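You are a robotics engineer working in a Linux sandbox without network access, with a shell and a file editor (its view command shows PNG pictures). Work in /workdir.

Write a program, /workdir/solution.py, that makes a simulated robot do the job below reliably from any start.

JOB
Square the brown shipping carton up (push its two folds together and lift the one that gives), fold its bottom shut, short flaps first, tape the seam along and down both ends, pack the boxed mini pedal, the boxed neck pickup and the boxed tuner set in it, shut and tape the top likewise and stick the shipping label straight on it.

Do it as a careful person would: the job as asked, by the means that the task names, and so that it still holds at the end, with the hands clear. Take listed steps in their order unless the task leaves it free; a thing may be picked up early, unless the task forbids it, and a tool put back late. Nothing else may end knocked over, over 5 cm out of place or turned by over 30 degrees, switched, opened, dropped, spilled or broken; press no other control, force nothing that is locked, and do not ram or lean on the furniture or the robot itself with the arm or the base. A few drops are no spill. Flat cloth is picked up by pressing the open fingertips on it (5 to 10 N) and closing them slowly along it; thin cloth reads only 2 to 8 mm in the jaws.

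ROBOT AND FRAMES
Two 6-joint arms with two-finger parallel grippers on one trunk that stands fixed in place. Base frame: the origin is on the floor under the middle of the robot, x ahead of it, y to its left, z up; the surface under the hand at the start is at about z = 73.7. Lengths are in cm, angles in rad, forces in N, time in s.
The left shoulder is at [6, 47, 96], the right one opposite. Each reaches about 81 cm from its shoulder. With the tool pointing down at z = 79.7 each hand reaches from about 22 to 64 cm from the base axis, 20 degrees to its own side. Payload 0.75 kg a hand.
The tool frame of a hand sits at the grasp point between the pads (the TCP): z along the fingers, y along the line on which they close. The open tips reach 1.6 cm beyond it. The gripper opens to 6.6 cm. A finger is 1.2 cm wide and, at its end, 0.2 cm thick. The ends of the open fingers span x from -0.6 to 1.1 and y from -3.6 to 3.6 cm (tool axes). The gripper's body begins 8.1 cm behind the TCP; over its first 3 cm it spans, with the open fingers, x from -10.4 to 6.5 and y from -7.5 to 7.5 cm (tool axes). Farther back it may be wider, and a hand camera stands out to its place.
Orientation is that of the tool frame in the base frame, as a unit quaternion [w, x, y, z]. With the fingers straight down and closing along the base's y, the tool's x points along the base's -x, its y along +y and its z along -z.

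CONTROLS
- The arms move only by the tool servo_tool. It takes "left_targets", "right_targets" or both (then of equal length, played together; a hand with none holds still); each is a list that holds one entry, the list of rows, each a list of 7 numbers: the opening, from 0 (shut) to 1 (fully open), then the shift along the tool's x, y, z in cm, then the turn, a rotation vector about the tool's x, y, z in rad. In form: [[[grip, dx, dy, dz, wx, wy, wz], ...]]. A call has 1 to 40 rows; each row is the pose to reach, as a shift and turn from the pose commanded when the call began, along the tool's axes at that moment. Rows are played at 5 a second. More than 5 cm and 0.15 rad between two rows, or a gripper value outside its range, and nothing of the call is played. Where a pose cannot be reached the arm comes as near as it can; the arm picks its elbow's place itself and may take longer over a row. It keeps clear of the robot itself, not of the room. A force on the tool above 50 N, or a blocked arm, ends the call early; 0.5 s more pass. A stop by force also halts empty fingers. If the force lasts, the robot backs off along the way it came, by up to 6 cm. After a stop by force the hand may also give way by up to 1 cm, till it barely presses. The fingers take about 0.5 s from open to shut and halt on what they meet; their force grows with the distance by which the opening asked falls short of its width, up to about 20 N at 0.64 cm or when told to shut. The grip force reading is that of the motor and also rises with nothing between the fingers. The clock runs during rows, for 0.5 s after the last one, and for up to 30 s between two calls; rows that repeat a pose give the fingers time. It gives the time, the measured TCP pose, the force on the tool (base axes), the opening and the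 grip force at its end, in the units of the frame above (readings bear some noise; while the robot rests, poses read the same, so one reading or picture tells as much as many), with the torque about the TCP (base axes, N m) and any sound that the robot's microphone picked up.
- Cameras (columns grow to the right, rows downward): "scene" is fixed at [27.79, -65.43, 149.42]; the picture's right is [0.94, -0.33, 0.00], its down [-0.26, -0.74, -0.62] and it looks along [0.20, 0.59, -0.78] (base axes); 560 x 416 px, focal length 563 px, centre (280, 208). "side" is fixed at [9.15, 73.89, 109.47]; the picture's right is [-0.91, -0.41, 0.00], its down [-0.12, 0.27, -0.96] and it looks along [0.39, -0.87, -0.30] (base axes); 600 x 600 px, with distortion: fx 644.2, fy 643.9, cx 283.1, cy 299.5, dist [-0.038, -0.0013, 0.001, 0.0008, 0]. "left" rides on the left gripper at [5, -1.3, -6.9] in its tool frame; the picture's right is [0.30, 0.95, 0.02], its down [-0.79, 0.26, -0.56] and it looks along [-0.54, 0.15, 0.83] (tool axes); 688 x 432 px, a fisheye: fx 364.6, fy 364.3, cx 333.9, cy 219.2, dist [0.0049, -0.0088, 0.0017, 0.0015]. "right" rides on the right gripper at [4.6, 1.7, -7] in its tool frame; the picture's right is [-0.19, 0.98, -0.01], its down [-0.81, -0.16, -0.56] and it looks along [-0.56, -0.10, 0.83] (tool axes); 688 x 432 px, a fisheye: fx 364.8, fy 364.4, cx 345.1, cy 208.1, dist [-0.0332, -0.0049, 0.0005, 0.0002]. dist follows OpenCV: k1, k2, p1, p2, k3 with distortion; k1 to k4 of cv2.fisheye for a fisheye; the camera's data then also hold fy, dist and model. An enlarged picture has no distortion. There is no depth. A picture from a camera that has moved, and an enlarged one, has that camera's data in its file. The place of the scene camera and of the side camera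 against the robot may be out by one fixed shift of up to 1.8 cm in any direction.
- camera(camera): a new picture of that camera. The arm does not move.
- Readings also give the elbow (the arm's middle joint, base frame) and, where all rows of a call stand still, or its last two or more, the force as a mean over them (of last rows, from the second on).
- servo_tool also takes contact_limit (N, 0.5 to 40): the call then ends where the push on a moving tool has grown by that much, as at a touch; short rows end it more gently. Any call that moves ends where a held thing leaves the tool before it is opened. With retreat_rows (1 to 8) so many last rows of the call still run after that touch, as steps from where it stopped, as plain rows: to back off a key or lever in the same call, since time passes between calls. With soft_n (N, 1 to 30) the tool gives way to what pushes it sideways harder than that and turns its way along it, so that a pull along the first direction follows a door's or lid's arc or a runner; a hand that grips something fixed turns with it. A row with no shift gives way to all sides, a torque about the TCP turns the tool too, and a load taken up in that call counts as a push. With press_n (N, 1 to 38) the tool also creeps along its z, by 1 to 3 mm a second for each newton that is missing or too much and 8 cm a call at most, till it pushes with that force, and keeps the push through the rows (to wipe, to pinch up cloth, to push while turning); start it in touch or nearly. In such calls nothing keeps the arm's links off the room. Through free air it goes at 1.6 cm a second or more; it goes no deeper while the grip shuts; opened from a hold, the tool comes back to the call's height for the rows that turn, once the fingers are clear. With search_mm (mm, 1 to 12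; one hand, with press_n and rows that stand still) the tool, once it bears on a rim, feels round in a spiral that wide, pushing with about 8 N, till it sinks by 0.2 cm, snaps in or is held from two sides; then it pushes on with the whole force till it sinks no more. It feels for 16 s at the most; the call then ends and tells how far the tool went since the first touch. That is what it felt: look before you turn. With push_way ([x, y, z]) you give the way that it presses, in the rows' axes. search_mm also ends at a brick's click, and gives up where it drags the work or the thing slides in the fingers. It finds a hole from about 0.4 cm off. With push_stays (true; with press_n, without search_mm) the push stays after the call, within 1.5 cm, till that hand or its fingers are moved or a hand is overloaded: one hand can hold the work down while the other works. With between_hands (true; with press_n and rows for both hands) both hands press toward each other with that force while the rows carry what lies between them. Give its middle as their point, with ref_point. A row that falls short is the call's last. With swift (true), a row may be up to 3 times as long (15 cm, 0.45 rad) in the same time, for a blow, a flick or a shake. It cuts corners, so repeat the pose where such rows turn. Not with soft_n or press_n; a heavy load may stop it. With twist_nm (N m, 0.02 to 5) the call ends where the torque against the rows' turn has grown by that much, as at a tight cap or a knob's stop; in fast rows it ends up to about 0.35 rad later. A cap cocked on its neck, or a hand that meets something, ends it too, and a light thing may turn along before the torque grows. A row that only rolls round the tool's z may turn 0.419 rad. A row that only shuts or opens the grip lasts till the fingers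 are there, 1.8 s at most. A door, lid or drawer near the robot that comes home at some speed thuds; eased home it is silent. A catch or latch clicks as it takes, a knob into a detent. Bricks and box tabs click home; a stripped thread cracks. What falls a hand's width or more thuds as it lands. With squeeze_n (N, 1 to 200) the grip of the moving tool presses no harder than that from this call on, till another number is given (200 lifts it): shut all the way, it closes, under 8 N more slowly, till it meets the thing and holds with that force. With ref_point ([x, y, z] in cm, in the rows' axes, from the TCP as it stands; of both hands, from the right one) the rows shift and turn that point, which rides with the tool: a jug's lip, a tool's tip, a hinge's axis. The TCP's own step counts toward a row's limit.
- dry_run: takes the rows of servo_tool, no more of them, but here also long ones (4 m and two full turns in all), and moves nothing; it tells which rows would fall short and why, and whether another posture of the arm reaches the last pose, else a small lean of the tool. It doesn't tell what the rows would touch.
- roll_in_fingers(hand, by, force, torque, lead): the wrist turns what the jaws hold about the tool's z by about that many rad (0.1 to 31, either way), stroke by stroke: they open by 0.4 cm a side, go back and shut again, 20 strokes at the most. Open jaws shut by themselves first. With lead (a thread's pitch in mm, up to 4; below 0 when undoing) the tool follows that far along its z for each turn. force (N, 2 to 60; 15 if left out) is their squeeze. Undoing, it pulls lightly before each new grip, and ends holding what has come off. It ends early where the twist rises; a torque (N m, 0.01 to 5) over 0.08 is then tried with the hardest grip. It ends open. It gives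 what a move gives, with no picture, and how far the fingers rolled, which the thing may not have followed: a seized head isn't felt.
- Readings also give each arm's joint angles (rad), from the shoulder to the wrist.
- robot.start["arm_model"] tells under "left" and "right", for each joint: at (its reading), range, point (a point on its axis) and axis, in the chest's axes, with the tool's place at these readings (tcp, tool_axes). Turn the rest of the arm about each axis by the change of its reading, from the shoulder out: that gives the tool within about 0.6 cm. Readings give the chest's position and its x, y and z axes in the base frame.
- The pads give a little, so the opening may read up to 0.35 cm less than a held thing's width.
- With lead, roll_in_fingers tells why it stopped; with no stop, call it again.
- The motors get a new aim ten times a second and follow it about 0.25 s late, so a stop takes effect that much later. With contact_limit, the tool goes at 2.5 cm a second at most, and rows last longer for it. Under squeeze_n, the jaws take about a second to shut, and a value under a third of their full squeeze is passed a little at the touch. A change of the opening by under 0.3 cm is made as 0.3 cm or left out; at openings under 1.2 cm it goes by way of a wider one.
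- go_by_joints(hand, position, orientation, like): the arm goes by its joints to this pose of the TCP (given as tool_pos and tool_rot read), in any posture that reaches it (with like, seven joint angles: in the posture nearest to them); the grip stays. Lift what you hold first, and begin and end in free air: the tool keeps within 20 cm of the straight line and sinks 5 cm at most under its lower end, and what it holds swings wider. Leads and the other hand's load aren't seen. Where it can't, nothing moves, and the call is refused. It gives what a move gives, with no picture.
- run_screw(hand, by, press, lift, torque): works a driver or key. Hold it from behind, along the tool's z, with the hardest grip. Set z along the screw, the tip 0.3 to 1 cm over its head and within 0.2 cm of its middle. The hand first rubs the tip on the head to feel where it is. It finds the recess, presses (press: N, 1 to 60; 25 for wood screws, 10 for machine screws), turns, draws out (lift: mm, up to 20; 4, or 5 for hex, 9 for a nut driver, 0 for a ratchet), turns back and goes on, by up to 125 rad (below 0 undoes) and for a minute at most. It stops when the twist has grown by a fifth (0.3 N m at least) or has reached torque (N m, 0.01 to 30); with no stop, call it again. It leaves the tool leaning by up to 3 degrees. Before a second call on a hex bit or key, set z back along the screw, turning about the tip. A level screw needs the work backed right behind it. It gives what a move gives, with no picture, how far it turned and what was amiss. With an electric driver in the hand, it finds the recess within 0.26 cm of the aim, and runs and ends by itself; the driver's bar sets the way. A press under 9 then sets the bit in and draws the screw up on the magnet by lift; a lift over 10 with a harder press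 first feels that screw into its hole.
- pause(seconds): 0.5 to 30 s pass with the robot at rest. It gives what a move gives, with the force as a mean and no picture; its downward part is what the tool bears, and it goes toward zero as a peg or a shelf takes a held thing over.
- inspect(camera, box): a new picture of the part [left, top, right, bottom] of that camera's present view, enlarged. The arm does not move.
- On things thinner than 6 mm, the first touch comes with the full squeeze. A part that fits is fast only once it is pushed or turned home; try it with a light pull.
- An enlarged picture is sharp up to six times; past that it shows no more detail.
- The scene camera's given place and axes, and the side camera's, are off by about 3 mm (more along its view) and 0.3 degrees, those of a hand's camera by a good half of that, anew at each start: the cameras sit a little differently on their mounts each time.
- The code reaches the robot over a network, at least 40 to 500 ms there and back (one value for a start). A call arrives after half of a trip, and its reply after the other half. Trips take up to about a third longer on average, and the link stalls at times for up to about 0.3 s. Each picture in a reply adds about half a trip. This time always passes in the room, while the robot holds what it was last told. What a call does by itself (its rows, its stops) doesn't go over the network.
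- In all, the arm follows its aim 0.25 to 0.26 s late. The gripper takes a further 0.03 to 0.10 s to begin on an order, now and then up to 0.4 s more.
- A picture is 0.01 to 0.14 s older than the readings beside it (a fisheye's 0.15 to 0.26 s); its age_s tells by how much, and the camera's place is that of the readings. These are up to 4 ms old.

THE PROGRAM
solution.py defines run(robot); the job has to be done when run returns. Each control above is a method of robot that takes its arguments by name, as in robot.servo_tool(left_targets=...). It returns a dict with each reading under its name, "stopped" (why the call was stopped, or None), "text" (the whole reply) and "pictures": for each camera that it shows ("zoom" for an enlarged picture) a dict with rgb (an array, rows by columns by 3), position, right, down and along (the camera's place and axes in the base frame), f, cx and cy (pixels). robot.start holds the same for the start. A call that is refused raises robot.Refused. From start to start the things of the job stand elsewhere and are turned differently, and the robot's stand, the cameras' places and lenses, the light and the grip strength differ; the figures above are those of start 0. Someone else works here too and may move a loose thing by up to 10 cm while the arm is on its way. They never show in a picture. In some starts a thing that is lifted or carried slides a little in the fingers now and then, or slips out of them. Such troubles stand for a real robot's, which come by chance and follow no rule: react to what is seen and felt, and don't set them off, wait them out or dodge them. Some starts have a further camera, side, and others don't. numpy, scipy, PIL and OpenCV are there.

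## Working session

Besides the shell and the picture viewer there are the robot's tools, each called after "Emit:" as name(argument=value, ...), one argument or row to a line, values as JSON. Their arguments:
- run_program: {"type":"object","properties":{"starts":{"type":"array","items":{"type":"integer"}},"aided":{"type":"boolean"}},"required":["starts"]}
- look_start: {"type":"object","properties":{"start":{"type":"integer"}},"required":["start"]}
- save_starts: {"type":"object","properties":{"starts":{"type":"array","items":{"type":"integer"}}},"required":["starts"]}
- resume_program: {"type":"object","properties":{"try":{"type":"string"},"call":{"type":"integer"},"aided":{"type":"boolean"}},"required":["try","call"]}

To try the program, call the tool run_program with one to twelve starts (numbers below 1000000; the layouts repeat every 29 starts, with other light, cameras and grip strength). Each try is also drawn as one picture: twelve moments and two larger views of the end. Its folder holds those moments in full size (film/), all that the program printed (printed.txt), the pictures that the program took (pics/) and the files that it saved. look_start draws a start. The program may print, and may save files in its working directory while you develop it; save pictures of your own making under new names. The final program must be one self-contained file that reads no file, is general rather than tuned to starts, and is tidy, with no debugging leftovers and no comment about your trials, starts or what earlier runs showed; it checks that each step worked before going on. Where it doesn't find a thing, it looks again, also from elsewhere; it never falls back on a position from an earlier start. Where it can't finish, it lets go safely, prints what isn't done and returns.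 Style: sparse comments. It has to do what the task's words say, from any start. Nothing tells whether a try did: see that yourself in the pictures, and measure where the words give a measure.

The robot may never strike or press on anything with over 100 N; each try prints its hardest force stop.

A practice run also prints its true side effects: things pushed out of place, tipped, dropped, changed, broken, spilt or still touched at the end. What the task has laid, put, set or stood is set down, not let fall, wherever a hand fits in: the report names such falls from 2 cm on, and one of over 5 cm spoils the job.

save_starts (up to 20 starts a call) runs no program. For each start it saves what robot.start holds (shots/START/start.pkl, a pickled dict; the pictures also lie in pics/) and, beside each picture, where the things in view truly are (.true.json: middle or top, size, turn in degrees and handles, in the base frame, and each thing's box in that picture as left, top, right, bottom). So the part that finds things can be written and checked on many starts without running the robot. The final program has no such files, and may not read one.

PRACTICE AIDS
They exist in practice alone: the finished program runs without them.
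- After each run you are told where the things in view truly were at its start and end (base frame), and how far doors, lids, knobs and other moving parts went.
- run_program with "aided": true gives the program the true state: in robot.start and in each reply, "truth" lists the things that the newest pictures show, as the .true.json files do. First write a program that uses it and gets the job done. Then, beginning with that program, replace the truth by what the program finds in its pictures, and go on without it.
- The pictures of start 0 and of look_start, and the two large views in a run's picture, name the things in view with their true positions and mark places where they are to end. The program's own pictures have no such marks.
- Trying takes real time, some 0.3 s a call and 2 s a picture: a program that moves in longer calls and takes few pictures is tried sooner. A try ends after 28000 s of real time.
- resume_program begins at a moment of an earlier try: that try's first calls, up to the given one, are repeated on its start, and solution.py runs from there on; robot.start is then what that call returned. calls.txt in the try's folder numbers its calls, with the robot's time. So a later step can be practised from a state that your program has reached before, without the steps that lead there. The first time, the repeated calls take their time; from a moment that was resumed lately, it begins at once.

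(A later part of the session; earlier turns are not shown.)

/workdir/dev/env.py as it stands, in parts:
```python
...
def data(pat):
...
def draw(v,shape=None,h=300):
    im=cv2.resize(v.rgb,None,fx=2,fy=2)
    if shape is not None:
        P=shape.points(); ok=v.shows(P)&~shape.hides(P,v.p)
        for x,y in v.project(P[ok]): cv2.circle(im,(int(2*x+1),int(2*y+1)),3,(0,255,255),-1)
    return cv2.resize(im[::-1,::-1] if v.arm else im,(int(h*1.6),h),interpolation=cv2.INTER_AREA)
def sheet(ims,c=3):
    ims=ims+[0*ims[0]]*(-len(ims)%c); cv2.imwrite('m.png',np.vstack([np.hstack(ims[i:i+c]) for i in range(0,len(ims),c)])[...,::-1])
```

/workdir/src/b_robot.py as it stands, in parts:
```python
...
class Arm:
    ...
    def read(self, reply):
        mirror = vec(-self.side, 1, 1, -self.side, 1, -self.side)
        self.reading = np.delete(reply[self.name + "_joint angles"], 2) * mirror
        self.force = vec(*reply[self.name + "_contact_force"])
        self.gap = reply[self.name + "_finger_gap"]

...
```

```bash
cd /workdir && sed -n 1,330p src/e_job.py
```

```text
# ---------------------------------------------------------------- the job

HANGING = Rz(-PI / 2) @ Ry(PI / 2)
JAWS = 6.6
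PACKING_LEAN = [(0.43, 0.0)]
ANY_LEAN = sorted(((t, s) for t in np.arange(0, 0.71, 0.1) for s in np.arange(-0.4, 0.41, 0.1)),
                  key=lambda lean: lean[0] + 3 * abs(lean[1]))


def outline(x0, x1, y0, y1, step=1.0):
    corners = np.array([(x0, y0, 0), (x1, y0, 0), (x1, y1, 0), (x0, y1, 0), (x0, y0, 0)], float)
    return np.concatenate([np.linspace(a, b, int(norm(b - a) / step) + 2) for a, b in zip(corners, corners[1:])])


GUN_OUTLINE = np.concatenate([outline(-15.4, -2, -3, -0.5), outline(-2, 9, -5, 6.3), outline(9, 15.4, -6.3, 0)])
FEEDER_OUTLINE = outline(-6, 9, -6.5, 6.5)
HAND = np.concatenate([outline(x0, x1, -y, y, 2.5) + z * UP for x0, x1, y, z in (
    (-0.6, 1.1, 3.6, 1.6), (-3, 3, 5.6, -4.9), (4, 6.2, 2.5, -7.4), (4, 6.2, 2.5, -9.4), (-2, 2, 7.5, -7.7),
    (-12.2, 0, 2.3, -9.7), (-12.2, 3, 2.3, -14), (-3, 3, 3, -20))])


def gap_to(frame, size, points):
    """The least distance, seen from above, between a box and some points."""
    return norm(np.maximum(np.abs(frame.local(points)[:, :2]) - size[:2] / 2, 0)).min()


def hand_room(goal, blocks):
    """The least distance between the hand and some blocks, each a frame on the bench and a size."""
    points = Frame(goal.p, goal.R).world(HAND)
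    return min((np.abs(frame.local(points)) - size * (0.5, 0.5, 1)).max(1).min() for frame, size in blocks)


def hinged(hinge, degrees, radius, lift):
    """A point over a flap that is folded inward from upright: its distance from the middle, and its height."""
    a = rad(degrees)
    return vec(hinge - radius * np.sin(a) + lift * np.cos(a), radius * np.cos(a) + lift * np.sin(a))


class Job:
    SURVEY = [((28, 16, 110), 0, 0), ((40, 16, 106), -1.3, 0), ((46, 30, 104), -1.7, -0.05), ((38, 34, 94), -1.5, 0.7),
              ((30, 34, 108), -0.8, 0.15), ((26, 46, 108), 0, 0.1), ((36, 26, 104), 0.9, -0.1), ((42, 15, 100), 0, -0.1)]
    HOME, PACKING, TAPING_YAW = vec(41, -6), vec(38, -3), -0.42

    def __init__(self, robot):
        self.body = Body(robot)
        self.left, self.right = self.arms = self.body.arms
        self.move, self.travel, self.look = self.body.move, self.body.travel, self.body.look
        self.table = 74.0
        self.boxes, self.carton, self.rim = {}, None, FLAP + WALL

    def spot(self, xy, yaw=0.0, height=0.0):
        return Frame(vec(*xy[:2], self.table + height), Rz(yaw))

    def between(self, a, b, u):
        return self.spot(a.p + u * (b.p - a.p), a.yaw + u * wrap(b.yaw - a.yaw))

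    def both(self, goal):
        return {arm: goal(arm.side) for arm in self.arms}

    def survey(self):
        for arm in self.arms:
            self.body.jump(arm, arm.solve(arm.aim.p + UP, DOWN))
        views = []
        for p, azimuth, tilt in self.SURVEY:
            self.move(self.both(lambda s: Goal(vec(1, s, 1) * p, pointing(s * azimuth, tilt), 1.0)),
                      20.0, swing=True, hold=3)
            views += [self.look(arm) for arm in self.arms]
            if p[1] > 40:
                views.append(self.look("scene"))
        self.views = views
        return calibrate(self.body, views, self.table + 2)

    def feel(self, goals, depth=2.0):
        """Lowers the fingertips from their goals till they touch; gives the height that each arm reads there."""
        heights, lags = {}, {arm: [] for arm in goals}
        for step in np.arange(0, depth, 0.2):
            moving = [arm for arm in goals if arm not in heights]
            self.move({arm: goals[arm]._replace(p=goals[arm].p - step * UP) for arm in moving}, 3.0)
            for arm in moving:
                lags[arm].append(arm.lag[2])
                if arm.lag[2] < min(max(lags[arm][-4:]) - 0.3, -0.25):
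                    heights[arm] = arm.tip[2]
            if len(heights) == len(goals):
                return {arm: heights[arm] for arm in goals}
        raise Failed("the fingers felt nothing")

    # ------------------------------------------------------------ the three boxes

    def blocks(self, packing):
        """What the hand has to keep clear of when it takes a box."""
        feeder = self.spot(self.label.at(2.6, 0, 0), self.label.yaw), vec(11.8, 12, 7.5)
        return [feeder] + packing * [(self.spot(self.PACKING), vec(2 * SIDE, 2 * END, WALL + FLAP) + 1)]

    def box_grasp(self, frame, size, packing):
        """The first of the leans at which the left hand can take a box across its width."""
        def ease(goal):
            return min(self.left.ease(goal, 9), 0.1 * hand_room(goal, self.blocks(packing)) - 0.03)

        for tilt, sideways in PACKING_LEAN if packing else ANY_LEAN:
            goal = max((tip_at(frame.p + R @ vec(-0.5, 0, size[2] / 2 - 2.4), R @ Rx(sideways) @ pointing(0, tilt), 1.0)
                        for R in (frame.R, frame.R @ Rz(PI))), key=ease)
            if ease(goal) > 0.03:
                return goal

    def take_box(self, name, packing):
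        """Lifts a box; gives its frame in the tool's axes."""
        arm, size = self.left, BOXES[name]
        for _ in range(4):
            frame = self.see_box(name)
            goal = self.box_grasp(frame, size, packing)
            self.travel({arm: goal._replace(p=goal.p + 5 * UP)}, self.table + 12)
            goal = goal._replace(p=goal.p + arm.lag * vec(1, 1, 0))
            self.move({arm: goal._replace(p=goal.p + 1.6 * UP)}, 6.0)
            if arm.lag[2] > -0.5 and self.move({arm: goal}, 6.0):
                self.move({arm: Goal(grip=0.0)}, hold=4, squeeze_n=14)
                held = arm.now
                arm.weight = 1.5
                self.move({arm: Goal(goal.p + 7 * UP)}, 8.0)
                if abs(arm.gap - size[1]) < 0.6:
                    middle = (frame.p - held.p) @ held.R * vec(1, 0, 1)
                    up = unit(UP @ held.R * vec(1, 0, 1))
                    return Frame(middle, np.c_[np.cross(Y, up), Y, up])
                self.move({arm: Goal(goal.p)}, 6.0)
            self.let_go(arm, 8)
        raise Failed(f"the {name} could not be picked up")

    def let_go(self, arm, rise, grip=1.0):
        arm.weight, arm.balance, arm.contact = 0.0, np.zeros(3), TIP
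        self.move({arm: Goal(grip=grip, push=NO_PUSH)}, hold=2)
        self.move({arm: Goal(arm.aim.p + rise * UP)}, 10.0)

    @staticmethod
    def holding(frame, held, push=NO_PUSH):
        """The goal that brings a held thing to a frame."""
        R = frame.R @ held.R.T
        return Goal(frame.p - R @ held.p, R, None, push)

    def clear_bench(self):
        """Moves aside the boxes that lie where the carton and the hands need room."""
        swept = [self.between(self.carton, self.opening_place(), u) for u in (0, 0.33, 0.66, 1)]
        needed = np.concatenate(
            [f.world(level_grid(np.linspace(-14, 14, 15), np.linspace(-29, 12, 15), 0).reshape(-1, 3)) for f in swept]
            + [f.world(outline(-2.5, 2.5, 12, 16.5)) for f in swept]
            + [[self.spot(self.HOME, a).at(17.5, 0, 0) for a in np.arange(0, 2 * PI, 0.1)]])
        for name, size in BOXES.items():
            if gap_to(self.boxes[name], size, needed) > 1.0 and self.box_grasp(self.boxes[name], size, True):
                continue
            others = [self.boxes[n].world(outline(-s[0] / 2, s[0] / 2, -s[1] / 2, s[1] / 2))
                      for n, s in BOXES.items() if n != name]
            taken = np.concatenate([needed, self.label.world(FEEDER_OUTLINE)] + others)
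            held = self.take_box(name, False)
            place = self.parking_place(size, taken)
            self.travel({self.left: self.holding(place._replace(p=place.p + 2 * UP), held)}, self.table + 13)
            self.move({self.left: self.holding(place, held)}, 4.0)
            self.let_go(self.left, 8)
            self.boxes[name] = place

    def parking_place(self, size, taken):
        places = [self.spot((x, y), yaw, size[2] / 2) for x in range(26, 54, 2) for y in range(18, 50, 2)
                  for yaw in (-1.9, -PI / 2, -1.2, -0.8, -0.4, 0)]
        places.sort(key=lambda f: 30 * max(0, 2.2 - gap_to(f, size, taken)) + 0.1 * f.p[1] + self.clutter(f, size))
        return next(f for f in places if self.box_grasp(f, size, True))

    def stow(self, name, turn, route):
        """Takes a box into the carton; the route gives its middle's distance across the carton, and its height."""
        arm, trim = self.left, np.zeros(3)
        held = self.take_box(name, True)

        def at(y, z, x=0.0):
            return self.holding(Frame(self.carton.at(x, y, z) + trim, self.carton.R @ turn), held)

        self.travel({arm: at(*route[0], -24)}, self.table + 20)
        self.move({arm: at(*route[0])})
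        self.carton, held = self.see_load(name)
        self.move({arm: [at(*step) for step in route[:3]]}, 8.0)
        trim = arm.lag
        self.move({arm: [at(*step) for step in route[3:]]}, 4.0)
        arm.weight = 0.0
        self.move({arm: Goal(grip=min(1.0, (BOXES[name][1] + 1) / JAWS))}, hold=2)
        self.move({arm: [Goal(arm.aim.p + 3 * self.carton.R @ turn @ UP), at(route[2][0], 23)]}, 8.0)

    def shove(self):
        """Pushes the first box up against the near wall; the hand leans, so that its wide part stays in the middle."""
        R = self.carton.R @ Rx(-0.29) @ pointing(0, 0.3)
        route = [tip_at(self.carton.at(0, y, z), R, 0.0, tip=vec(0.25, 0, 1.6))
                 for y, z in ((-3, 8), (-1.9, 5.5), (-1.9, 3), (-3.7, 3), (-2.7, 3.5), (-3, 22))]
        self.travel({self.left: route[0]}, self.table + 22)
        self.move({self.left: route}, 6.0)

    def pack(self):
        """The boxes go in the middle, where they leave room to bend the short flaps down."""
        self.stow("neck pickup", Rx(-0.4), [(-4, 24), (-4, 15), (-4, 9), (-4.5, 6), (-4.5, 3.4)])
        self.shove()
        self.stow("mini pedal", Rz(PI / 2), [(1.5, 23), (1.5, 19), (2.7, 15), (2.7, 8), (3.7, 7.5), (3.2, 7.5), (3.2, 2.4)])
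        self.stow("tuner set", Rz(PI / 2), [(1.5, 23), (1.5, 19), (2.3, 15), (2.3, 6.4)])

    # ------------------------------------------------------------ squaring up

    def opening_place(self):
        """A place for the flat carton that is near the robot, where the arms push hardest."""
        others = np.concatenate([self.gun.world(GUN_OUTLINE), self.label.world(FEEDER_OUTLINE)])

        def cost(place):
            x, y = np.concatenate([self.between(self.carton, place, u).local(others) for u in (0.33, 0.66, 1)]).T[:2]
            fingers = np.minimum(4 - np.abs(x), 27 - np.abs(y + 8.5))
            board = np.minimum(15 - np.abs(x), 22 - np.abs(y + 8.5))
            return place.p[0] + 0.3 * place.p[1] + 15 * abs(place.yaw) + np.maximum(fingers, board).clip(0).sum()

        return min((self.spot((x, y), yaw) for x in range(36, 44, 2) for y in range(-12, 4)
                    for yaw in (-0.15, 0, 0.15)), key=cost)

    def drag(self, flat, target):
        """Presses both hands on the flat carton and slides it."""
        def press(u, z, force):
            places = self.both(lambda s: self.between(flat, target, u).at(0, 9 * s, z - 0.2 * s))
            return {arm: tip_at(p, arm.upright(p), 0.0, -force * UP) for arm, p in places.items()}

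        self.travel(press(0, 3, 0), self.table + 12)
        self.follow([press(0, 1.2, 0)] + [press(u, 1.1, 3) for u in np.linspace(0, 1, 5)] + [press(1, 4, 0)], 6.0)
        self.carton = target

    def poke(self, arm, frame, y, z, force=(0, 0), tilt=0.3):
        """The goal for the edge of the shut fingertips, used like a chisel on a fold."""
        p, R = frame.at(0, y, z + self.floor[arm]), frame.R @ Rx(-arm.side * tilt)
        forward = np.clip((norm(p + 21.6 * R[:, 2] - arm.shoulder) - 56.5) / 13, 0, 0.4)
        return tip_at(p, R @ pointing(0, forward), 0.0, frame.R @ vec(0, *force), vec(0, -0.2 * arm.side, 1.6))

    def folds(self, frame, angle, force=0.0, slack=0.0):
        """Goals for both hands on the two folds of the carton when it has opened by an angle."""
        lean = np.interp(angle, [55, 93], [0.3, 0.76])
        y, z = -LONG / 2 - SHORT * np.cos(rad(angle)), BOARD + SHORT * np.sin(rad(angle))
        push = force * unit(vec(LONG / 2 - y, -z))
        return {self.left: self.poke(self.left, frame, LONG / 2 + slack, 0.3, (-push[0], 0), lean),
                self.right: self.poke(self.right, frame, y - slack, z, push, min(lean, 0.55))}

    def seat_on_folds(self, flat, nudge):
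        """Sets the fingertips level with the two creases; a little higher or lower, the carton stays flat."""
        def beside(z):
            return {self.left: self.poke(self.left, flat, 13.3, z), self.right: self.poke(self.right, flat, -30.3, z)}

        self.floor = dict.fromkeys(self.arms, 0.0)
        self.travel(beside(2), self.table + 12)
        felt = self.feel(beside(0.7))
        if max(abs(z - self.table) for z in felt.values()) > 0.65:
            return False
        for (arm, z), extra in zip(felt.items(), nudge):
            self.floor[arm] = z - self.table - 0.06 - 0.6 * abs(arm.aim.R[2, 0]) + extra
        wanted = self.folds(flat, 2)
        for _ in range(4):
            self.follow([self.folds(flat, 2, slack=1.2), self.folds(flat, 2, slack=0.3), self.folds(flat, 2, 3)], 2.5)
            errors = {arm: wanted[arm].p[2] - arm.now.p[2] for arm in self.arms}
            if max(map(abs, errors.values())) < 0.08:
                break
            self.move(self.folds(flat, 2, slack=1.0), 2.5)
            self.floor = {arm: self.floor[arm] + np.clip(errors[arm], -0.3, 0.3) for arm in self.arms}
        return abs(self.span() - 41.35) < 0.7

    def span(self):
        return norm(self.left.tip - self.right.tip)

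    def open_tube(self):
        """Pushes the two folds together and lifts the right one; gives the carton's frame."""
        for nudge in ((0, 0), (-0.08, 0.08), (0.06, 0.1), (0, -0.1), (-0.1, 0), (0.1, 0), (0, 0.18), (0, 0)):
            flat = self.see_flat()
            place = self.opening_place()
            if self.seat_on_folds(flat, nudge):
                self.follow([self.folds(self.between(flat, place, u), 2, 5) for u in np.linspace(0, 1, 4)], 6.0)
                flat, most = place, 640 / (place.p[0] - 6 + 29 * abs(place.yaw))
                steps = ((9, 7), (9, 13), (11, most), (20, 9), (35, 6))
                if (all(self.move(self.folds(flat, *step), 3.5) and self.span() > 38.6 for step in steps)
                        and self.span() < 40.2):
                    return flat
                self.follow([self.folds(flat, 6, 4), self.folds(flat, 2, 3)], 5.0)
            self.move(self.folds(flat, 2, slack=1.5), 4.0)
        raise Failed("the carton would not open")

    def square_up(self):
        """Opens the carton and bends the tube past square, so that it stays when it springs back."""
        self.drag(self.see_flat(), self.opening_place())
        flat = self.open_tube()
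        home = self.spot((36, max(self.gun.world(GUN_OUTLINE)[:, 1].max() + 17, -17)))
        self.follow([self.folds(flat, angle, 6) for angle in (45, 55)]
                    + [self.folds(home, angle, 6) for angle in (55, 68, 80, 93)], 6.0)

        def corner(angle, force):
            return self.poke(self.right, home, -LONG / 2 - SHORT * np.cos(rad(angle)),
                             BOARD + SHORT * np.sin(rad(angle)), (0, -force), 0.45)

        self.move({self.right: corner(96, 15)}, 4.0)
        self.move({self.left: [self.poke(self.left, home, y, z, tilt=0.76)
                               for y, z in ((12.7, 0.6), (15, 8), (34, 22))]}, 10.0)
        self.move({self.right: [corner(*step) for step in ((103, 14), (111, 12), (120, 10), (128, 9), (135, 9))]},
                  6.0, hold=25)
        self.move({self.right: [corner(angle, 5) for angle in (130, 118, 106, 95, 87)]}, 6.0)
        self.move({self.right: [self.poke(self.right, home, y, z, tilt=0.55) for y, z in ((-13.5, 19.5), (-20, 24))]}, 8.0)
        self.carton = home

    def follow(self, steps, speed, **options):
        return self.move({arm: [step[arm] for step in steps] for arm in steps[0]}, speed, **options)

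    # ------------------------------------------------------------ turning the carton

    def clasp(self, frame, roll, half, force=0.0):
        """Goals for two open hands that hold the carton between their fingertips, which grip only if set square."""
        tilt = PI / 2 - 0.12 * np.cos(roll)
        return self.both(lambda s: tip_at(frame.at(0, s * half, 0), frame.R @ Ry(roll) @ pointing(-s * PI / 2, tilt),
                                          0.7, -s * force * frame.R[:, 1]))

    def tumble(self, start, end, half, rolls):
        """Gives the carton a quarter turn just above the bench; start and end lie midway between the hands."""
        self.follow([self.clasp(start, rolls[0], half + gap, force) for gap, force in ((3, 0), (0.3, 0), (0, 7))], 6.0)
        route = []
        for u in np.linspace(0, 1, 7):
            height = (vec(start.p[2], end.p[2]) - self.table) @ vec(np.cos(u * PI / 2), np.sin(u * PI / 2))
            frame = self.between(start, end, u)
            route.append(self.clasp(self.spot(frame.p, frame.yaw, height + 1.8), np.interp(u, [0, 1], rolls), half, 7))
        held = abs(self.span() - 2 * half) < 1.0 and self.follow(route, 8.0) and abs(self.span() - 2 * half) < 1.0
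        if held:
            self.move(self.clasp(end, rolls[1], half, 7), 4.0)
        self.move({arm: Goal(push=NO_PUSH) for arm in self.arms})
        self.move({arm: Goal(arm.aim.p - 3 * arm.aim.R[:, 2]) for arm in self.arms}, 6.0)
        return held

    def stand_up(self):
        """Stands the lying tube on its top flaps."""
        lying = self.see_carton("lying")
        start, end = self.spot(lying.p, lying.yaw, SIDE + 2), self.spot(self.HOME + (2, 0), 0, FLAP + WALL / 2)
        self.travel(self.clasp(start, 0, END + 3), self.table + 24)
        self.tumble(start, end, END, (0, PI / 2))
        self.carton = self.spot(self.HOME, PI / 2)
```

```bash
cd /workdir && sed -n '331,$p' src/e_job.py
```

```text
    def turn_over(self):
        """Turns the carton from its top flaps onto an end, and on onto its taped bottom."""
        carton = self.see_carton("shut")
        start = self.spot(carton.p, wrap(carton.yaw, PI), 14.5)
        self.travel(self.clasp(start, PI / 2, SIDE + 3), self.table + 26)
        self.tumble(start, self.spot(self.HOME - (3, 0), 0, END), SIDE, (PI / 2, 0))
        self.tumble(self.spot(self.HOME + (2, 0), 0, 14), self.spot(self.HOME - (3, 0), 0, 9.45), SIDE, (PI / 2, 0))
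        self.rim = WALL + BOARD * 2 / 3

    def swivel(self, carton, target):
        """Pinches the upright long flap on the right and slides the carton to the target."""
        def pinch(u, rise, grip):
            frame = self.spot(carton.p + u * (target.p - carton.p), carton.yaw + u * (target.yaw - carton.yaw))
            return Goal(frame.at(0, BOARD / 2 - SIDE, self.rim + rise), frame.R @ DOWN, grip, NO_PUSH)

        self.travel({self.right: pinch(0, 12.5, 0.8)}, self.table + self.rim + 13)
        self.move({self.right: pinch(0, 5.5, 0.8)}, 8.0)
        self.move({self.right: Goal(grip=0.0)}, hold=3, squeeze_n=200)
        self.move({self.right: [pinch(u, 5.7, 0.0) for u in np.linspace(0, 1, 13)]}, 8.0)
        self.let_go(self.right, 7.5, 0.6)

    # ------------------------------------------------------------ flaps

    def fold_short_flaps(self, carton):
        """Bends the short flaps far past level, since they spring back; square fingertips keep the carton square."""
        top = self.spot(carton.p, wrap(carton.yaw + PI / 2, PI), self.rim - BOARD)

        def bend(angle, force=0.0, off=0.0):
            y, z = hinged(END - BOARD / 2 + off, angle, 6.3, np.interp(angle, [60, 90], [0.2, 0.5]))
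            tilt = np.interp(angle, [0, 60, 125, 160], [PI / 2, 0.52, 0.5, 0.25])
            return self.both(lambda s: tip_at(top.at(0, s * y, z), top.R @ pointing(-s * PI / 2, tilt), 0.9,
                                              -force * top.R @ vec(0, s * np.cos(rad(angle)), np.sin(rad(angle)))))

        self.travel(bend(0, off=4), top.p[2] + 13)
        self.follow([bend(0), bend(2, 2)] + [bend(angle, 3.5) for angle in (10, 20, 30, 45, 60, 80, 95, 110)], 6.0)
        if max(norm(arm.lag) for arm in self.arms) < 1.3:
            self.follow([bend(angle, 3) for angle in (125, 140, 155)], 6.0, hold=25)
            self.follow([bend(angle) for angle in (140, 125)], 10.0)
        self.follow([bend(angle) for angle in (105, 85, 60)] + [bend(30, off=2)], 10.0)

    def fold_long_flaps(self, carton):
        """Folds both long flaps at once, so that the carton does not slide."""
        top = self.spot(carton.p, carton.yaw, self.rim)

        def bend(angle, force=0.0, off=0.0):
            y, z = hinged(SIDE - BOARD / 2 + off, angle, 6, np.interp(angle, [0, 90], [0.5, 0.9]))
            return self.both(lambda s: tip_at(top.at(0, s * y, z), top.R @ pointing(-s * PI / 2, 1.1), 0.5,
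                                              -force * top.R @ vec(0, s * np.cos(rad(angle)), np.sin(rad(angle)))))

        self.travel(bend(0, off=4), top.p[2] + 12)
        self.follow([bend(0), bend(15, 4), bend(32, 4)], 6.0)
        free = self.span() < 15.2
        if free:
            self.follow([bend(angle, 4) for angle in (45, 60, 75, 88)], 6.0, hold=20)
            self.follow([bend(angle) for angle in (70, 50)], 10.0)
        self.follow([bend(25), bend(0, off=4)], 10.0)
        return free

    # ------------------------------------------------------------ tape

    def gun_goal(self, attitude):
        """The goal for an attitude of the gun: its handle's place, its heading and its dip."""
        x, y, z, heading, dip = attitude
        R = Rz(heading) @ Ry(dip)
        return self.holding(Frame(vec(x, y, self.table + z) - R @ HANDLE, R), self.held_gun)

    def carry_gun(self, start, end):
        return self.move({self.right: [self.gun_goal(attitude) for attitude in np.linspace(start, end, 7)]}, 12.0)

    def gun_attitudes(self):
        x, y, _ = self.gun.world(HANDLE)
        return vec(x, y, 20, self.gun.yaw, 0.2), vec(50, -34, 31, -1.9, PI / 2)

    def take_gun(self):
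        arm, gun = self.right, self.see_gun()
        goal = tip_at(gun.at(-5, -1.75, -2.7), gun.R @ pointing(0, 0.22), 0.7, tip=vec(0.25, 0, 1.6))
        self.travel({arm: goal._replace(p=goal.p + 6 * UP)}, self.table + 14)
        self.move({arm: goal._replace(p=goal.p + arm.lag)}, 6.0)
        self.move({arm: Goal(grip=0.0)}, hold=4, squeeze_n=200)
        grasp = arm.now
        self.held_gun = Frame((gun.p - grasp.p) @ grasp.R @ Ry(-0.33), Ry(0.33) @ grasp.R.T @ gun.R)
        arm.weight, arm.balance = 4.0, vec(-8, 0, 1)
        self.move({arm: Goal(goal.p + 17 * UP)}, 8.0)
        self.gun_grasp = goal
        self.carry_gun(*self.gun_attitudes())

    def put_gun_back(self):
        arm, (lying, hanging) = self.right, self.gun_attitudes()
        self.body.sweep(arm, arm.solve(*self.gun_goal(hanging + (0, 0, self.rim - 7, 0, 0))[:2]))
        self.carry_gun(hanging, lying)
        self.move({arm: [Goal(self.gun_grasp.p + rise * UP, self.gun_grasp.R) for rise in (7, 0)]}, 6.0)
        self.let_go(arm, 10, 0.8)

    def rolling(self, top, x, z, lean, force=(0, 0), sway=0.0):
        """The goal that has the gun's roller at x and z in the plane of the seam."""
        R = top.R @ Rx(-sway) @ Ry(-lean) @ HANGING
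        return self.holding(Frame(top.at(x, 0, z) - R @ ROLLER, R), self.held_gun, top.R @ vec(force[0], 0, force[1]))

    def straight_wrist(self, top, x):
        """The lean and the sway of the gun, with its roller at x, at which the wrist is straight."""
        def crook(angles):
            q = self.right.solve(*self.rolling(top, x, ROLLER_RADIUS, angles[0], sway=angles[1])[:2])
            return q[4] * vec(np.cos(q[3]), np.sin(q[3]))

        return least_squares(crook, [0.25, 0.0]).x

    def tape(self, carton):
        """Runs one strip up the far wall, along the seam and down the near wall, and cuts it there."""
        arm, top, r = self.right, self.spot(carton.p, carton.yaw, self.rim + BOARD), ROLLER_RADIUS
        trim = np.zeros(3)

        def goal(*step):
            return self.rolling(top._replace(p=top.world(trim)), *step)

        def roll(*steps, speed=4.0):
            self.move({arm: [goal(*step) for step in steps]}, speed)
            x, z = steps[-1][:2]
            error = vec(x, 0, z) - top.local(arm.now.p + arm.now.R @ arm.contact)
            trim[:] = np.clip(trim + 0.6 * error, -1.5, 1.5) * (0, 1, z < 0)
            tape_report(self, top, steps[-1])

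        def press(x, y, azimuth, tilt, grip):
            R = top.R @ pointing(azimuth, tilt)
            self.travel({self.left: tip_at(top.at(x, y, 7), R, grip)}, top.p[2] + 8)
            self.move({self.left: [tip_at(top.at(x, y, 1.0), R, grip, -4 * UP),
                                   tip_at(top.at(x, y, 0.8 * np.sin(tilt)), R, grip, -11 * UP)]}, 5.0)

        self.travel({arm: goal(6, 9, 0)}, top.p[2] + 22)
        self.see_held_gun()
        arm.contact, arm.balance = self.held_gun.world(ROLLER), self.held_gun.at(2, 0, 0)
        press(-3, 0, -0.3, 0.6, 1.0)
        self.move({arm: [goal(END, 3.5, 0), goal(END + r + 1.5, 1.5, 0)]}, 8.0)
        roll((END + r + 1, -4.8, 0))
        roll((END + r, -4.8, -0.03), (END + r, -4.8, -0.03, (-3, 0)))
        roll((END + r, -4.8, -0.03, (-7, 0)))
        roll((END + r, -3, -0.03, (-7, 1)))
        roll((END + r, -0.2, -0.03, (-7, 1)))
        roll((END + 1, r + 0.3, 0, (-7, 0)), speed=2.0)
        roll((END - 2.5, r, 0, (-2, -7)))
        roll((3.5, r, 0.05, (-1, -7)))
        press(6, 5, -1.3, 1.1, 0.4)
        lean, sway = self.straight_wrist(top, -7)
        roll((-1, r, 0.1, (-1, -7)))
        roll((-7, r, lean - 0.3, (-1, -7)))
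        roll((-7, r + 0.6, lean - 0.25, (0, 0), sway), (-7, r + 0.6, lean - 0.15, (0, 0), sway))
        after = arm.solve(*goal(-7, r + 0.6, lean + 0.15, (0, 0), sway)[:2], bend=-1)
        self.body.sweep(arm, after)
        roll((-7, r + 0.6, lean + 0.25, (0, 0), sway), (-6.5, r + 0.6, lean + 0.3))
        roll((-6.5, r, lean + 0.3, (0, -7)), (-11, r, lean + 0.3, (-1, -7)))
        roll((-11.5, r, 1.0, (0, -5)))
        roll((-END - 0.6, r, 1.0, (-1, -6)), (-END - r - 0.8, 0.6, 1.0, (-1, -3)))
        roll((-END - r - 0.8, -0.6, 1.0, (0, -1)))
        roll((-END - r, -0.6, 1.0, (7, -1)))
        roll((-END - r, -2.5, 1.0, (7, -1)))
        roll((-END - r, -4.3, 1.0, (7, -1)))
        for lean in (0.85, 0.75, 0.65):
            roll((-END - r, -4.3, lean, (7, 0)))
        roll((-END - r - 2, -4, 0.8), (-END - r - 3, 4, 0.8))
        self.let_go(self.left, 6)
        self.move({self.left: Goal(self.left.aim.p + vec(0, 16, 4)), arm: goal(-12, 8, 0.7)})

    # ------------------------------------------------------------ label

    def stick_label(self, carton):
        """The left hand draws the label off the feeder and lays it along the left top flap; the right presses it on."""
        left, right = self.arms
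        label, place = self.see_label(), self.spot(carton.at(0, SIDE / 2, 0), carton.yaw, self.rim + BOARD / 2)

        def pinch(frame, x, z, grip, pitch=0.3, skew=None):
            R = frame.R @ pointing(azimuth if skew is None else skew, PI / 2 - pitch, -PI / 2)
            return tip_at(frame.at(-4.2, 0, z) + x * unit(R[:, 2] * (1, 1, 0)), R, grip, tip=vec(0.25, 0, 1.6))

        def comfort(skew):
            goals = pinch(label, 0, 0, 0, skew=skew), pinch(label, -4, 1, 0, skew=skew)
            room = min(hand_room(goal, [(carton, vec(2 * END, 2 * SIDE, WALL + 1))]) for goal in goals)
            return min(0.15, 0.05 * room, *(left.ease(goal, 8) for goal in goals)) - 0.05 * abs(skew)

        def dab(x):
            R = place.R @ pointing(PI / 2, 0.45)
            return [tip_at(place.at(x, 0, z), R, 0.55, -force * UP) for z, force in ((2.5, 0), (0.5, 0), (0.4, 6))]

        azimuth = max(np.arange(-0.8, 0.3, 0.1), key=comfort)
        print("azimuth", azimuth, comfort(azimuth))
        self.travel({left: pinch(label, -4, 1, 0.5)}, self.table + 20)
        self.move({left: pinch(label, 0, -0.2, 0.5)}, 5.0)
        self.move({left: Goal(grip=0.0)}, hold=4, squeeze_n=200)
        self.move({left: [pinch(label, x, z, 0.0) for x, z in ((-0.5, 2), (-1.8, 5), (-6, 13))]}, 6.0)
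        self.travel({left: pinch(place, 1.2, 9, 0.0), right: gaze(place.at(0, 0, 4), 1.4, 0.9, 30)}, self.table + 22)
        self.see_held_label()
        self.move({left: [pinch(place, 1.2, 4.5, 0.0), pinch(place, 0.5, 3, 0.0, 0.35), pinch(place, 0.1, 1.2, 0.0, 0.45)]}, 4.0)
        self.travel({right: dab(2.5)[0]}, place.p[2] + 8)
        self.move({right: dab(2.5)}, 4.0)
        self.move({left: pinch(place, 0.1, 1.8, 0.2, 0.45)}, 4.0, hold=2)
        self.move({left: [pinch(place, -4, 2, 0.2, 0.45), pinch(place, -10, 8, 0.2, 0.45)]}, 5.0)
        self.move({right: dab(2.5)[:1] + [goal for x in (-3.8, 0, 4.2) for goal in dab(x) + dab(x)[:1]]}, 6.0)
        self.let_go(right, 8)
```

```bash
cd /workdir && cat dev/hook.py dev/e_full.py dev/env.py mk.py out.sh; cat /tmp/q.py
```

```text
import pickle, zlib, time, builtins, traceback
np.set_printoptions(precision=2,suppress=True,linewidth=200)
_f=open('out.txt','w')
def print(*a):
    _f.write(' '.join(str(x) for x in a)+'\n'); _f.flush()
T={}; MARKS={}
class Cnt:
    def __init__(s,r,n): s._r=r; s.n=n; s.Refused=r.Refused; s.start=r.start; s.last=r.start; s.see(r.start)
    def see(s,r):
        for t in r.get('truth',[]): T[t['name'].replace('brown shipping carton ','')]=t
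    def __getattr__(s,k):
        f=getattr(s._r,k)
        def g(**kw):
            s.n+=1
            try: r=f(**kw)
            except s.Refused as e: print('  REFUSED',k,str(e)[:200]); raise
            s.see(r)
            if 'clock' in r and 'left_tool_pos' in r:
                s.last=r
                extra=[l[:170] for l in r['text'].split('\n') if not l.startswith(('left_','right_','clock','chest','left joints','right joints','stops so far','hardest','stopped','heard: rip'))]
                if extra: print('  !',s.n,extra)
                if r['stopped']: print('  STOP',s.n,r['stopped'][15:85])
            return r
        return g
_between=Arm.between; _clip=[0]
def between(s,a,b,u,swing):
    if u==1:
        d=s.shortfall(b.p,b.R,s.bend)
        if d>.3 and b.grip!=1.0 and _clip[0]!=ROB.n: _clip[0]=ROB.n; print('  CLIP',ROB.n,s.name,round(d,1),s.solve(b.p,b.R,s.bend))
        assert d<7
    return _between(s,a,b,u,swing)
Arm.between=between
class _P(pickle.Pickler):
    def persistent_id(s,o):
        if o is ROB: return 'ROB'
        if isinstance(o,type) and globals().get(o.__name__) is o and o.__module__==Arm.__module__: return o.__name__
class _U(pickle.Unpickler):
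    def persistent_load(s,k): return globals().get(k)
def dumps(o):
    import io; f=io.BytesIO(); _P(f).dump(o); return zlib.compress(f.getvalue(),1)
def loads(b):
    import io; return _U(io.BytesIO(zlib.decompress(b))).load()
def mark(job,tag=''):
    MARKS[ROB.n]=dumps((job,T)); pickle.dump(MARKS,open('cl.pkl','wb')); print('== mark',tag,ROB.n,'t',ROB.last.get('clock'))
def begin(robot):
    global ROB
    ROB=Cnt(robot,RES['n'] if RES else 0)
    if RES:
        job,t=loads(bytes.fromhex(RES['s'])); T.update({**t,**T}); return job
def ctruth(tag=''):
    c=T.get('brown shipping carton',{})
    print(tag,'carton',c.get('centre'),c.get('yaw'),c.get('tilt'),' '.join(''.join(w[0] for w in n.split())+'=%g'%round(t['now']) for n,t in sorted(T.items()) if abs(t.get('now',0))>1.9 and n not in('back wall','right wall')))
def ef(b): return ' '.join(f"{a.name[0]} lag={a.lag.round(1)} F={a.force.round()}" for a in b.arms)
def t_table(): return T['brown shipping carton']['foot_top_z'][0] if 'boxed mini pedal' not in T else T['boxed mini pedal']['foot_top_z'][0]
def t_flat(z):
    c=T['brown shipping carton']; return Frame(vec(*c['centre'][:2],z),Rz(rad(c['yaw']+90)))
def t_stand(z):
    f,k,l,r=[vec(*T[n]['centre']) for n in('brown shipping carton','back wall','left wall','right wall')]
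    return Frame(vec(*((f+k)/2)[:2],z),Rz(np.arctan2(*(r-l)[1::-1])))
def t_gun(ref):
    g=T['red tape gun']; c=vec(*g['centre']); u=unit(vec(-9.35,-1.8,0)); w=unit(vec(*g['handles'][0])-c)
    R=rot(np.arange(0,6.283,.003)[:,None]*w)@rot(unit(np.cross(u,w)+1e-9)*np.arccos(np.clip(u@w,-1,1)))
    e=(np.degrees(np.arccos(np.clip(R[:,2,2],-1,1)))-g['tilt'])**2+wrap(np.degrees(np.arctan2(R[:,1,0],R[:,0,0]))-g['yaw'],360)**2*(1-R[:,2,0]**2)+.002*np.degrees(norm(rotvec(R.transpose(0,2,1)@ref)))**2
    return Frame(c,R[e.argmin()])
DATA=[]
def record(j,kind,views):
    pickle.dump(dumps(dict(kind=kind,views=views,arms=j.arms,prior={k:getattr(j,k,None) for k in('carton','boxes','gun','held_gun','label')},T=T,table=j.table,rim=j.rim,n=ROB.n)),open('d_%03d_%s.pkl'%(ROB.n,kind),'wb'))
def t_box(n,z):
    t=T['boxed '+n]; return Frame(vec(*t['centre']),Rz(rad(t['yaw'])))
def d_first(j):
    j.table=z=t_table(); j.carton=t_flat(z); j.boxes={n:t_box(n,z) for n in BOXES}
    t=T['shipping label']; j.label=Frame(vec(*t['centre']),Rz(rad(t['yaw']+90))); j.gun=t_gun(np.eye(3)); record(j,'survey',j.views); j.views=None
def d_box(j,n):
    f=j.boxes[n]; az=np.arctan2(*(f.p-j.left.shoulder)[1::-1])
    j.travel({j.left:gaze(f.p,az,.3+max(0,norm(f.p-j.left.shoulder)-60)*.04,24)},j.table+14); j.move({j.left:Goal()},hold=1); record(j,'box',[j.look(j.left)])
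    j.boxes[n]=t_box(n,j.table); return j.boxes[n]
def d_flat(j):
    c=j.carton; j.travel(j.both(lambda s:gaze(c.at(0,-8.5+10*s,0),-s*1.2,.45,32)),j.table+14); j.move({j.left:Goal()},hold=1); record(j,'flat',[j.look(a) for a in j.arms])
    j.carton=t_flat(j.table); return j.carton
def d_carton(j,kind):
    h=7 if kind=='lying' else j.rim*.55; V=[]
    for az,tilt,dist in((.8,.5,48),(1.35,.85,50)):
        j.travel(j.both(lambda s:gaze(vec(*j.carton.p[:2],j.table+h),-s*az,tilt,dist)),j.table+j.rim+12); j.move({j.left:Goal()},hold=1); V+=[j.look(a) for a in j.arms]
    record(j,kind,V+[j.look('scene')])
    j.carton=t_flat(j.table) if kind=='lying' else t_stand(j.table); ctruth(kind); return j.carton


Job.see_box=d_box; Job.see_flat=d_flat; Job.see_carton=d_carton
def t_clutter(j,f,s):
    P=np.array([c for t in T.values() if 'lead' in t['name'] for c in np.concatenate([np.linspace(a,b,6) for a,b in zip(t.get('corners',[]),np.roll(t['corners'],1,0))])]+[[0,0,0]])
    return 40*max(0,1.5-gap_to(f,s,P))+20*max(0,33-f.p[0])+max(0,f.p[1]-27)*3
Job.clutter=t_clutter
Job.opened=lambda j: (print('opened?',T['left wall']['now'],norm(j.left.tip-j.right.tip)),T['left wall']['now']>15)[1]
Job.check_flaps=lambda j: (ctruth('long'),print(ef(j.body)))
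def d_gun(j):
    g=j.gun; j.travel({j.right:gaze(g.p,g.yaw*.5,.15,30)},j.table+26); j.move({j.right:Goal()},hold=1); record(j,'gun',[j.look(j.right),j.look('scene')]); return t_gun(g.R)
def d_held(j):
    V=[j.look(j.right)]; p=j.right.now.p+j.right.now.R@j.held_gun.at(7,-2,0)
    for az,tilt,dist in((-1.45,1.25,32),(-.65,1.2,32)):
        j.travel({j.left:gaze(p,az,tilt,dist)},j.table+j.rim+14); j.move({j.left:Goal()},hold=1); V.append(j.look(j.left))
    record(j,'held',V+[j.look('scene')]); n=j.right.now; g=t_gun(n.R@DOWN@Ry(.3)); h=Frame((g.p-n.p)@n.R,n.R.T@g.R); print('held err',h.world(ROLLER)-j.held_gun.world(ROLLER)); j.held_gun=h
def t_label(): t=T['shipping label']; return Frame(vec(*t['centre']),Rz(rad(t['yaw']+90)))
def d_label(j):
    f=j.label; j.travel({j.left:gaze(f.p,-.4,.55+max(0,norm(f.p-j.left.shoulder)-60)*.03,24)},j.table+22); j.move({j.left:Goal()},hold=1); record(j,'label',[j.look(j.left)]); return t_label()
Job.see_label=d_label; Job.see_held_label=lambda j:record(j,'heldlabel',[j.look(j.right),j.look(j.left),j.look('scene')])


MORE=[0]
def tape_report(j,top,s):
    if s[2] not in(.85,.65) and (s[0]>0 or s[0]<-10): j.look(j.right); n=j.right.now; g=t_gun(n.R@DOWN@Ry(.3)); TP.append(np.r_[top.local(g.world(ROLLER)),top.local(n.p+n.R@j.right.contact)])
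TP=[]


LOG=[]; _cmd=Arm.command
def logcmd(j):
    a=j.right; r=ROB.last; ax,pt,p,R=a.links(a.reading); b=Arm('right'); q=b.solve(*a.sent,bend=a.bend)
    LOG.append((q-a.reading,np.cross(ax,p-pt)@vec(*r['right_contact_force'])+ax@vec(*r['right_moment'])*100)); pickle.dump(LOG,open('log.pkl','wb'))
Job.see_gun=d_gun; Job.see_held_gun=d_held
def trace(j):
    f=Body.play
    def play(s,*a,**k):
        r=f(s,*a,**k); c=T['brown shipping carton']
        if TR[0]: print(ROB.n,c['centre'],c['yaw'],c['tilt'],' '.join(''.join(w[0] for w in n.split())+'=%g'%round(t['now']) for n,t in sorted(T.items()) if abs(t.get('now',0))>4 and n not in('back wall','right wall')),*[a.lag.round(1) for a in s.arms])
        return r
    Body.play=play
TR=[1]
def d_load(j,name):
    j.travel({j.right:gaze(vec(*j.carton.p[:2],j.table+15),1.1,.7,40)},j.table+26); j.move({j.right:Goal()},hold=1); record(j,'load',[j.look(j.right),j.look(j.left)])
    c=t_stand(j.table); j.carton=j.spot(c.p,wrap(c.yaw+PI/2,PI)-PI/2); n=j.left.now; b=t_box(name,0)
    up=UP@pointing(0,.43); print('load',T['boxed '+name]['tilt'],(b.p-n.p)@n.R)
    return j.carton,Frame((b.p-n.p)@n.R,np.c_[np.cross(Y,up),Y,up])
Job.see_load=d_load
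def btruth(j):
    c=t_stand(j.table); c=j.spot(c.p,wrap(c.yaw+PI/2,PI)-PI/2)
    print(*[(n[:4],c.local(t_box(n,0).p).round(1).tolist(),round(np.degrees(wrap(t_box(n,0).yaw-c.yaw,PI/2))),T['boxed '+n]['tilt']) for n in BOXES])
ZS=[]
def zoom(j,cam,p,r):
    v=j.look(cam); c=v.project(p); s=r/norm(p-v.p)*v.focal[0]; h,w=v.rgb.shape[:2]
    z=j.look(cam,[int(max(0,c[0]-s*1.4)),int(max(0,c[1]-s)),int(min(w,c[0]+s*1.4)),int(min(h,c[1]+s))]).rgb
    ZS.append(cv2.resize(z if cam=='scene' else z[::-1,::-1],(392,280),interpolation=cv2.INTER_AREA)); L=ZS+[0*ZS[0]]*(-len(ZS)%4)
    cv2.imwrite('z.png',np.vstack([np.hstack(L[i:i+4]) for i in range(0,len(L),4)])[...,::-1])
def fine(j,tag):
    j.look('scene'); c=T['brown shipping carton']; e=' bottom flap' if j.rim>15 else ' top flap'
    print(tag,c['centre'][:2],c['yaw'],'lw',T['left wall']['now'],[T[k+e]['now'] for k in('left','right','front','back')],*[a.lag.round(1) for a in j.arms])

def close(j,first):
    see=j.see_carton
    j.fold_short_flaps(see('open')); c=see('half'); mark(j,'short')
    j.swivel(j.spot(c.p,wrap(c.yaw+PI/2,PI)-PI/2),j.spot(j.HOME,j.TAPING_YAW)); c=see('half')
    print('free',j.fold_long_flaps(j.spot(c.p,wrap(c.yaw,PI)))); c=see('folded'); mark(j,'folded')
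    j.take_gun(); j.body.heard=''; j.tape(j.spot(c.p,wrap(c.yaw,PI))); print(np.array(TP).T[:3].round(1),'snaps',j.body.heard.count('snap')); TP.clear()
    j.put_gun_back(); see('shut'); mark(j,'taped')
def run(robot):
  try:
    begin(robot); j=Job(ROB); j.survey(); d_first(j); see=j.see_carton
    j.clear_bench(); mark(j,'clear'); j.square_up(); j.stand_up(); mark(j,'stand')
    close(j,1)
    j.turn_over(); j.carton=j.spot(j.HOME); c=see('up'); j.swivel(j.spot(c.p,wrap(c.yaw,PI)),j.spot(j.PACKING,-PI/2))
    c=see('up'); j.carton=j.spot(c.p,wrap(c.yaw+PI/2,PI)-PI/2); mark(j,'turned'); j.pack(); btruth(j); mark(j,'packed')
    close(j,0); c=j.carton
    j.stick_label(j.spot(c.p,wrap(c.yaw,PI))); c=see('done'); c=j.spot(c.p,wrap(c.yaw,PI)); l=t_label(); print('label',c.local(l.p),np.degrees(l.yaw-c.yaw))
  except Exception: print(traceback.format_exc()[-300:])
import glob,sys,os,json
RES=None; ROB=object()
for _n in sorted(glob.glob('src/*.py')): exec(compile(open(_n).read(),_n,'exec'))
exec(open('dev/hook.py').read().replace("_f=open('out.txt','w')\ndef print","def _print").replace('Arm.between=between',''))
def data(pat):
    for f in sorted(f for p in pat.split() for f in glob.glob('runs/'+p+'.pkl')):
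        d=loads(pickle.load(open(f,'rb'))); T.clear(); T.update(d['T'])
        for v in d['views']:
            if not hasattr(v,'gap'): v.gap=6.6
            v.maps={}
        if not hasattr(d['views'][0].arm,'white'):
            k=f.split('/')[1]; k=k if glob.glob('runs/'+k+'/*survey.pkl') else sorted(glob.glob('runs/*_'+k[4:]+'/*survey.pkl'))[-1].split('/')[1]
            if k not in WH: sv=loads(pickle.load(open(glob.glob('runs/'+k+'/*survey.pkl')[0],'rb')))['views']; WH[k]={c:white_point([v for v in sv if v.arm and v.arm.name==c]) for c in('left','right')}
            for v in d['views']:
                if v.arm: v.arm.white=WH[k][v.arm.name]
        yield f[5:-4].replace('_start','s').replace('/d_',' '),d
SURVEYS='040_start0/*survey 056*/*survey 075*/*survey'
WH={}
def draw(v,shape=None,h=300):
    im=cv2.resize(v.rgb,None,fx=2,fy=2)
    if shape is not None:
        P=shape.points(); ok=v.shows(P)&~shape.hides(P,v.p)
        for x,y in v.project(P[ok]): cv2.circle(im,(int(2*x+1),int(2*y+1)),3,(0,255,255),-1)
    return cv2.resize(im[::-1,::-1] if v.arm else im,(int(h*1.6),h),interpolation=cv2.INTER_AREA)
def sheet(ims,c=3):
    ims=ims+[0*ims[0]]*(-len(ims)%c); cv2.imwrite('m.png',np.vstack([np.hstack(ims[i:i+c]) for i in range(0,len(ims),c)])[...,::-1])
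import sys,pickle,glob,os
res=None
src=''.join(open(f).read() for f in sorted(glob.glob('src/*.py')))
if sys.argv[1:]==['final']: open('solution.py','w').write(src.rstrip()+'\n'); sys.exit()
if len(sys.argv)>2:
    a=sys.argv[1]; d=glob.glob('runs/%03d_*'%int(a) if a.isdigit() else 'runs/'+a)[0]; n=int(sys.argv[2])
    cl=pickle.load(open(d+'/cl.pkl','rb')); res={'n':n,'s':cl[n].hex()}
open('solution.py','w').write('RES=%r\n'%res+src+open('dev/hook.py').read()+open('dev/e.py').read())
#!/bin/bash
D=$(ls -d runs/* | tail -1); N=$(basename $D | cut -d_ -f1)
for d in runs/${N}_*; do echo "# $d"; cut -c1-${2:-170} $d/out.txt | head -${1:-45}; done
exec(open('dev/env.py').read())
for n,d in data(SURVEYS):
    z=d['table']; V=[v for v in d['views'] if v.arm]; o=[]; t0=time.time()
    for k,s in list(BOXES.items())+[('label',LABEL)]:
        sh=box_shape(s) if s[2] else LABEL_SHAPE; h=s[2]/2 or 7.5; tr=t_box(k,0) if s[2] else t_label()
        M=[v.only(BOX_TINTS.get(k,'white')) for v in V if v.arm.name=='left']
        model=lambda p:sh.placed(Frame(vec(p[0],p[1],p[3]+h),Rz(p[2])))
        R=[]
        for c in patches(M,74+h+s[2]/2,4):
            p,sc=locate(M,model,[vec(*c[:2],a,74) for a in np.arange(0,PI,.2)],(1,1,.2,1),1.6); p=refine(V,model,p,vec(1,1,.2,1),(.2,.1)); R.append((sc*support(V,model(p)),sc,p))
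        R.sort(key=lambda r:-r[0]); p=R[0][2]
        o.append('%5.2f %5.2f %4.1f %5.2f (%.2f %.2f/%.2f)'%(*(p[:2]-tr.p[:2]),np.degrees(wrap(p[2]-tr.yaw,PI)),p[3]-z,R[0][1],R[0][0],R[1][0] if R[1:] else 0))
    print(n[:6],*o,round(time.time()-t0),flush=True)
```

```bash
cd /workdir && cat > /tmp/v.py <<'E'
exec(open('dev/env.py').read())
for n,d in data('075_start10/*survey'):
    V=[v for v in d['views'] if v.arm and v.arm.name=='left']+[v for v in d['views'] if not v.arm]
    sheet([draw(v) for v in V])
E
python3 /tmp/v.py; ls runs/075_start10 runs/075_start9 | head -80; du -sh runs; df -h . | tail -1
```

```text
runs/075_start10:
calls.txt
cl.pkl
d_027_survey.pkl
d_030_box.pkl
d_044_box.pkl
d_059_flat.pkl
d_066_flat.pkl
d_099_lying.pkl
d_115_open.pkl
d_131_half.pkl
d_146_half.pkl
d_161_folded.pkl
d_165_gun.pkl
d_180_held.pkl
d_245_shut.pkl
d_254_shut.pkl
d_275_up.pkl
d_290_up.pkl
d_293_box.pkl
d_305_load.pkl
d_314_box.pkl
d_326_load.pkl
d_333_box.pkl
d_344_box.pkl
d_355_box.pkl
d_366_box.pkl
film
film.png
out.txt
pics
printed.txt
solution.py

runs/075_start9:
calls.txt
cl.pkl
d_027_survey.pkl
d_030_box.pkl
d_045_flat.pkl
d_052_flat.pkl
d_086_lying.pkl
d_102_open.pkl
d_118_half.pkl
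d_133_half.pkl
d_148_folded.pkl
d_152_gun.pkl
d_167_held.pkl
d_232_shut.pkl
d_241_shut.pkl
d_262_up.pkl
d_277_up.pkl
d_280_box.pkl
d_292_load.pkl
d_301_box.pkl
d_309_box.pkl
d_321_load.pkl
d_328_box.pkl
d_340_load.pkl
d_353_open.pkl
film
film.png
out.txt
pics
printed.txt
solution.py
2.0G	runs
/dev/vda        252G  3.5G   78G   5% /
```

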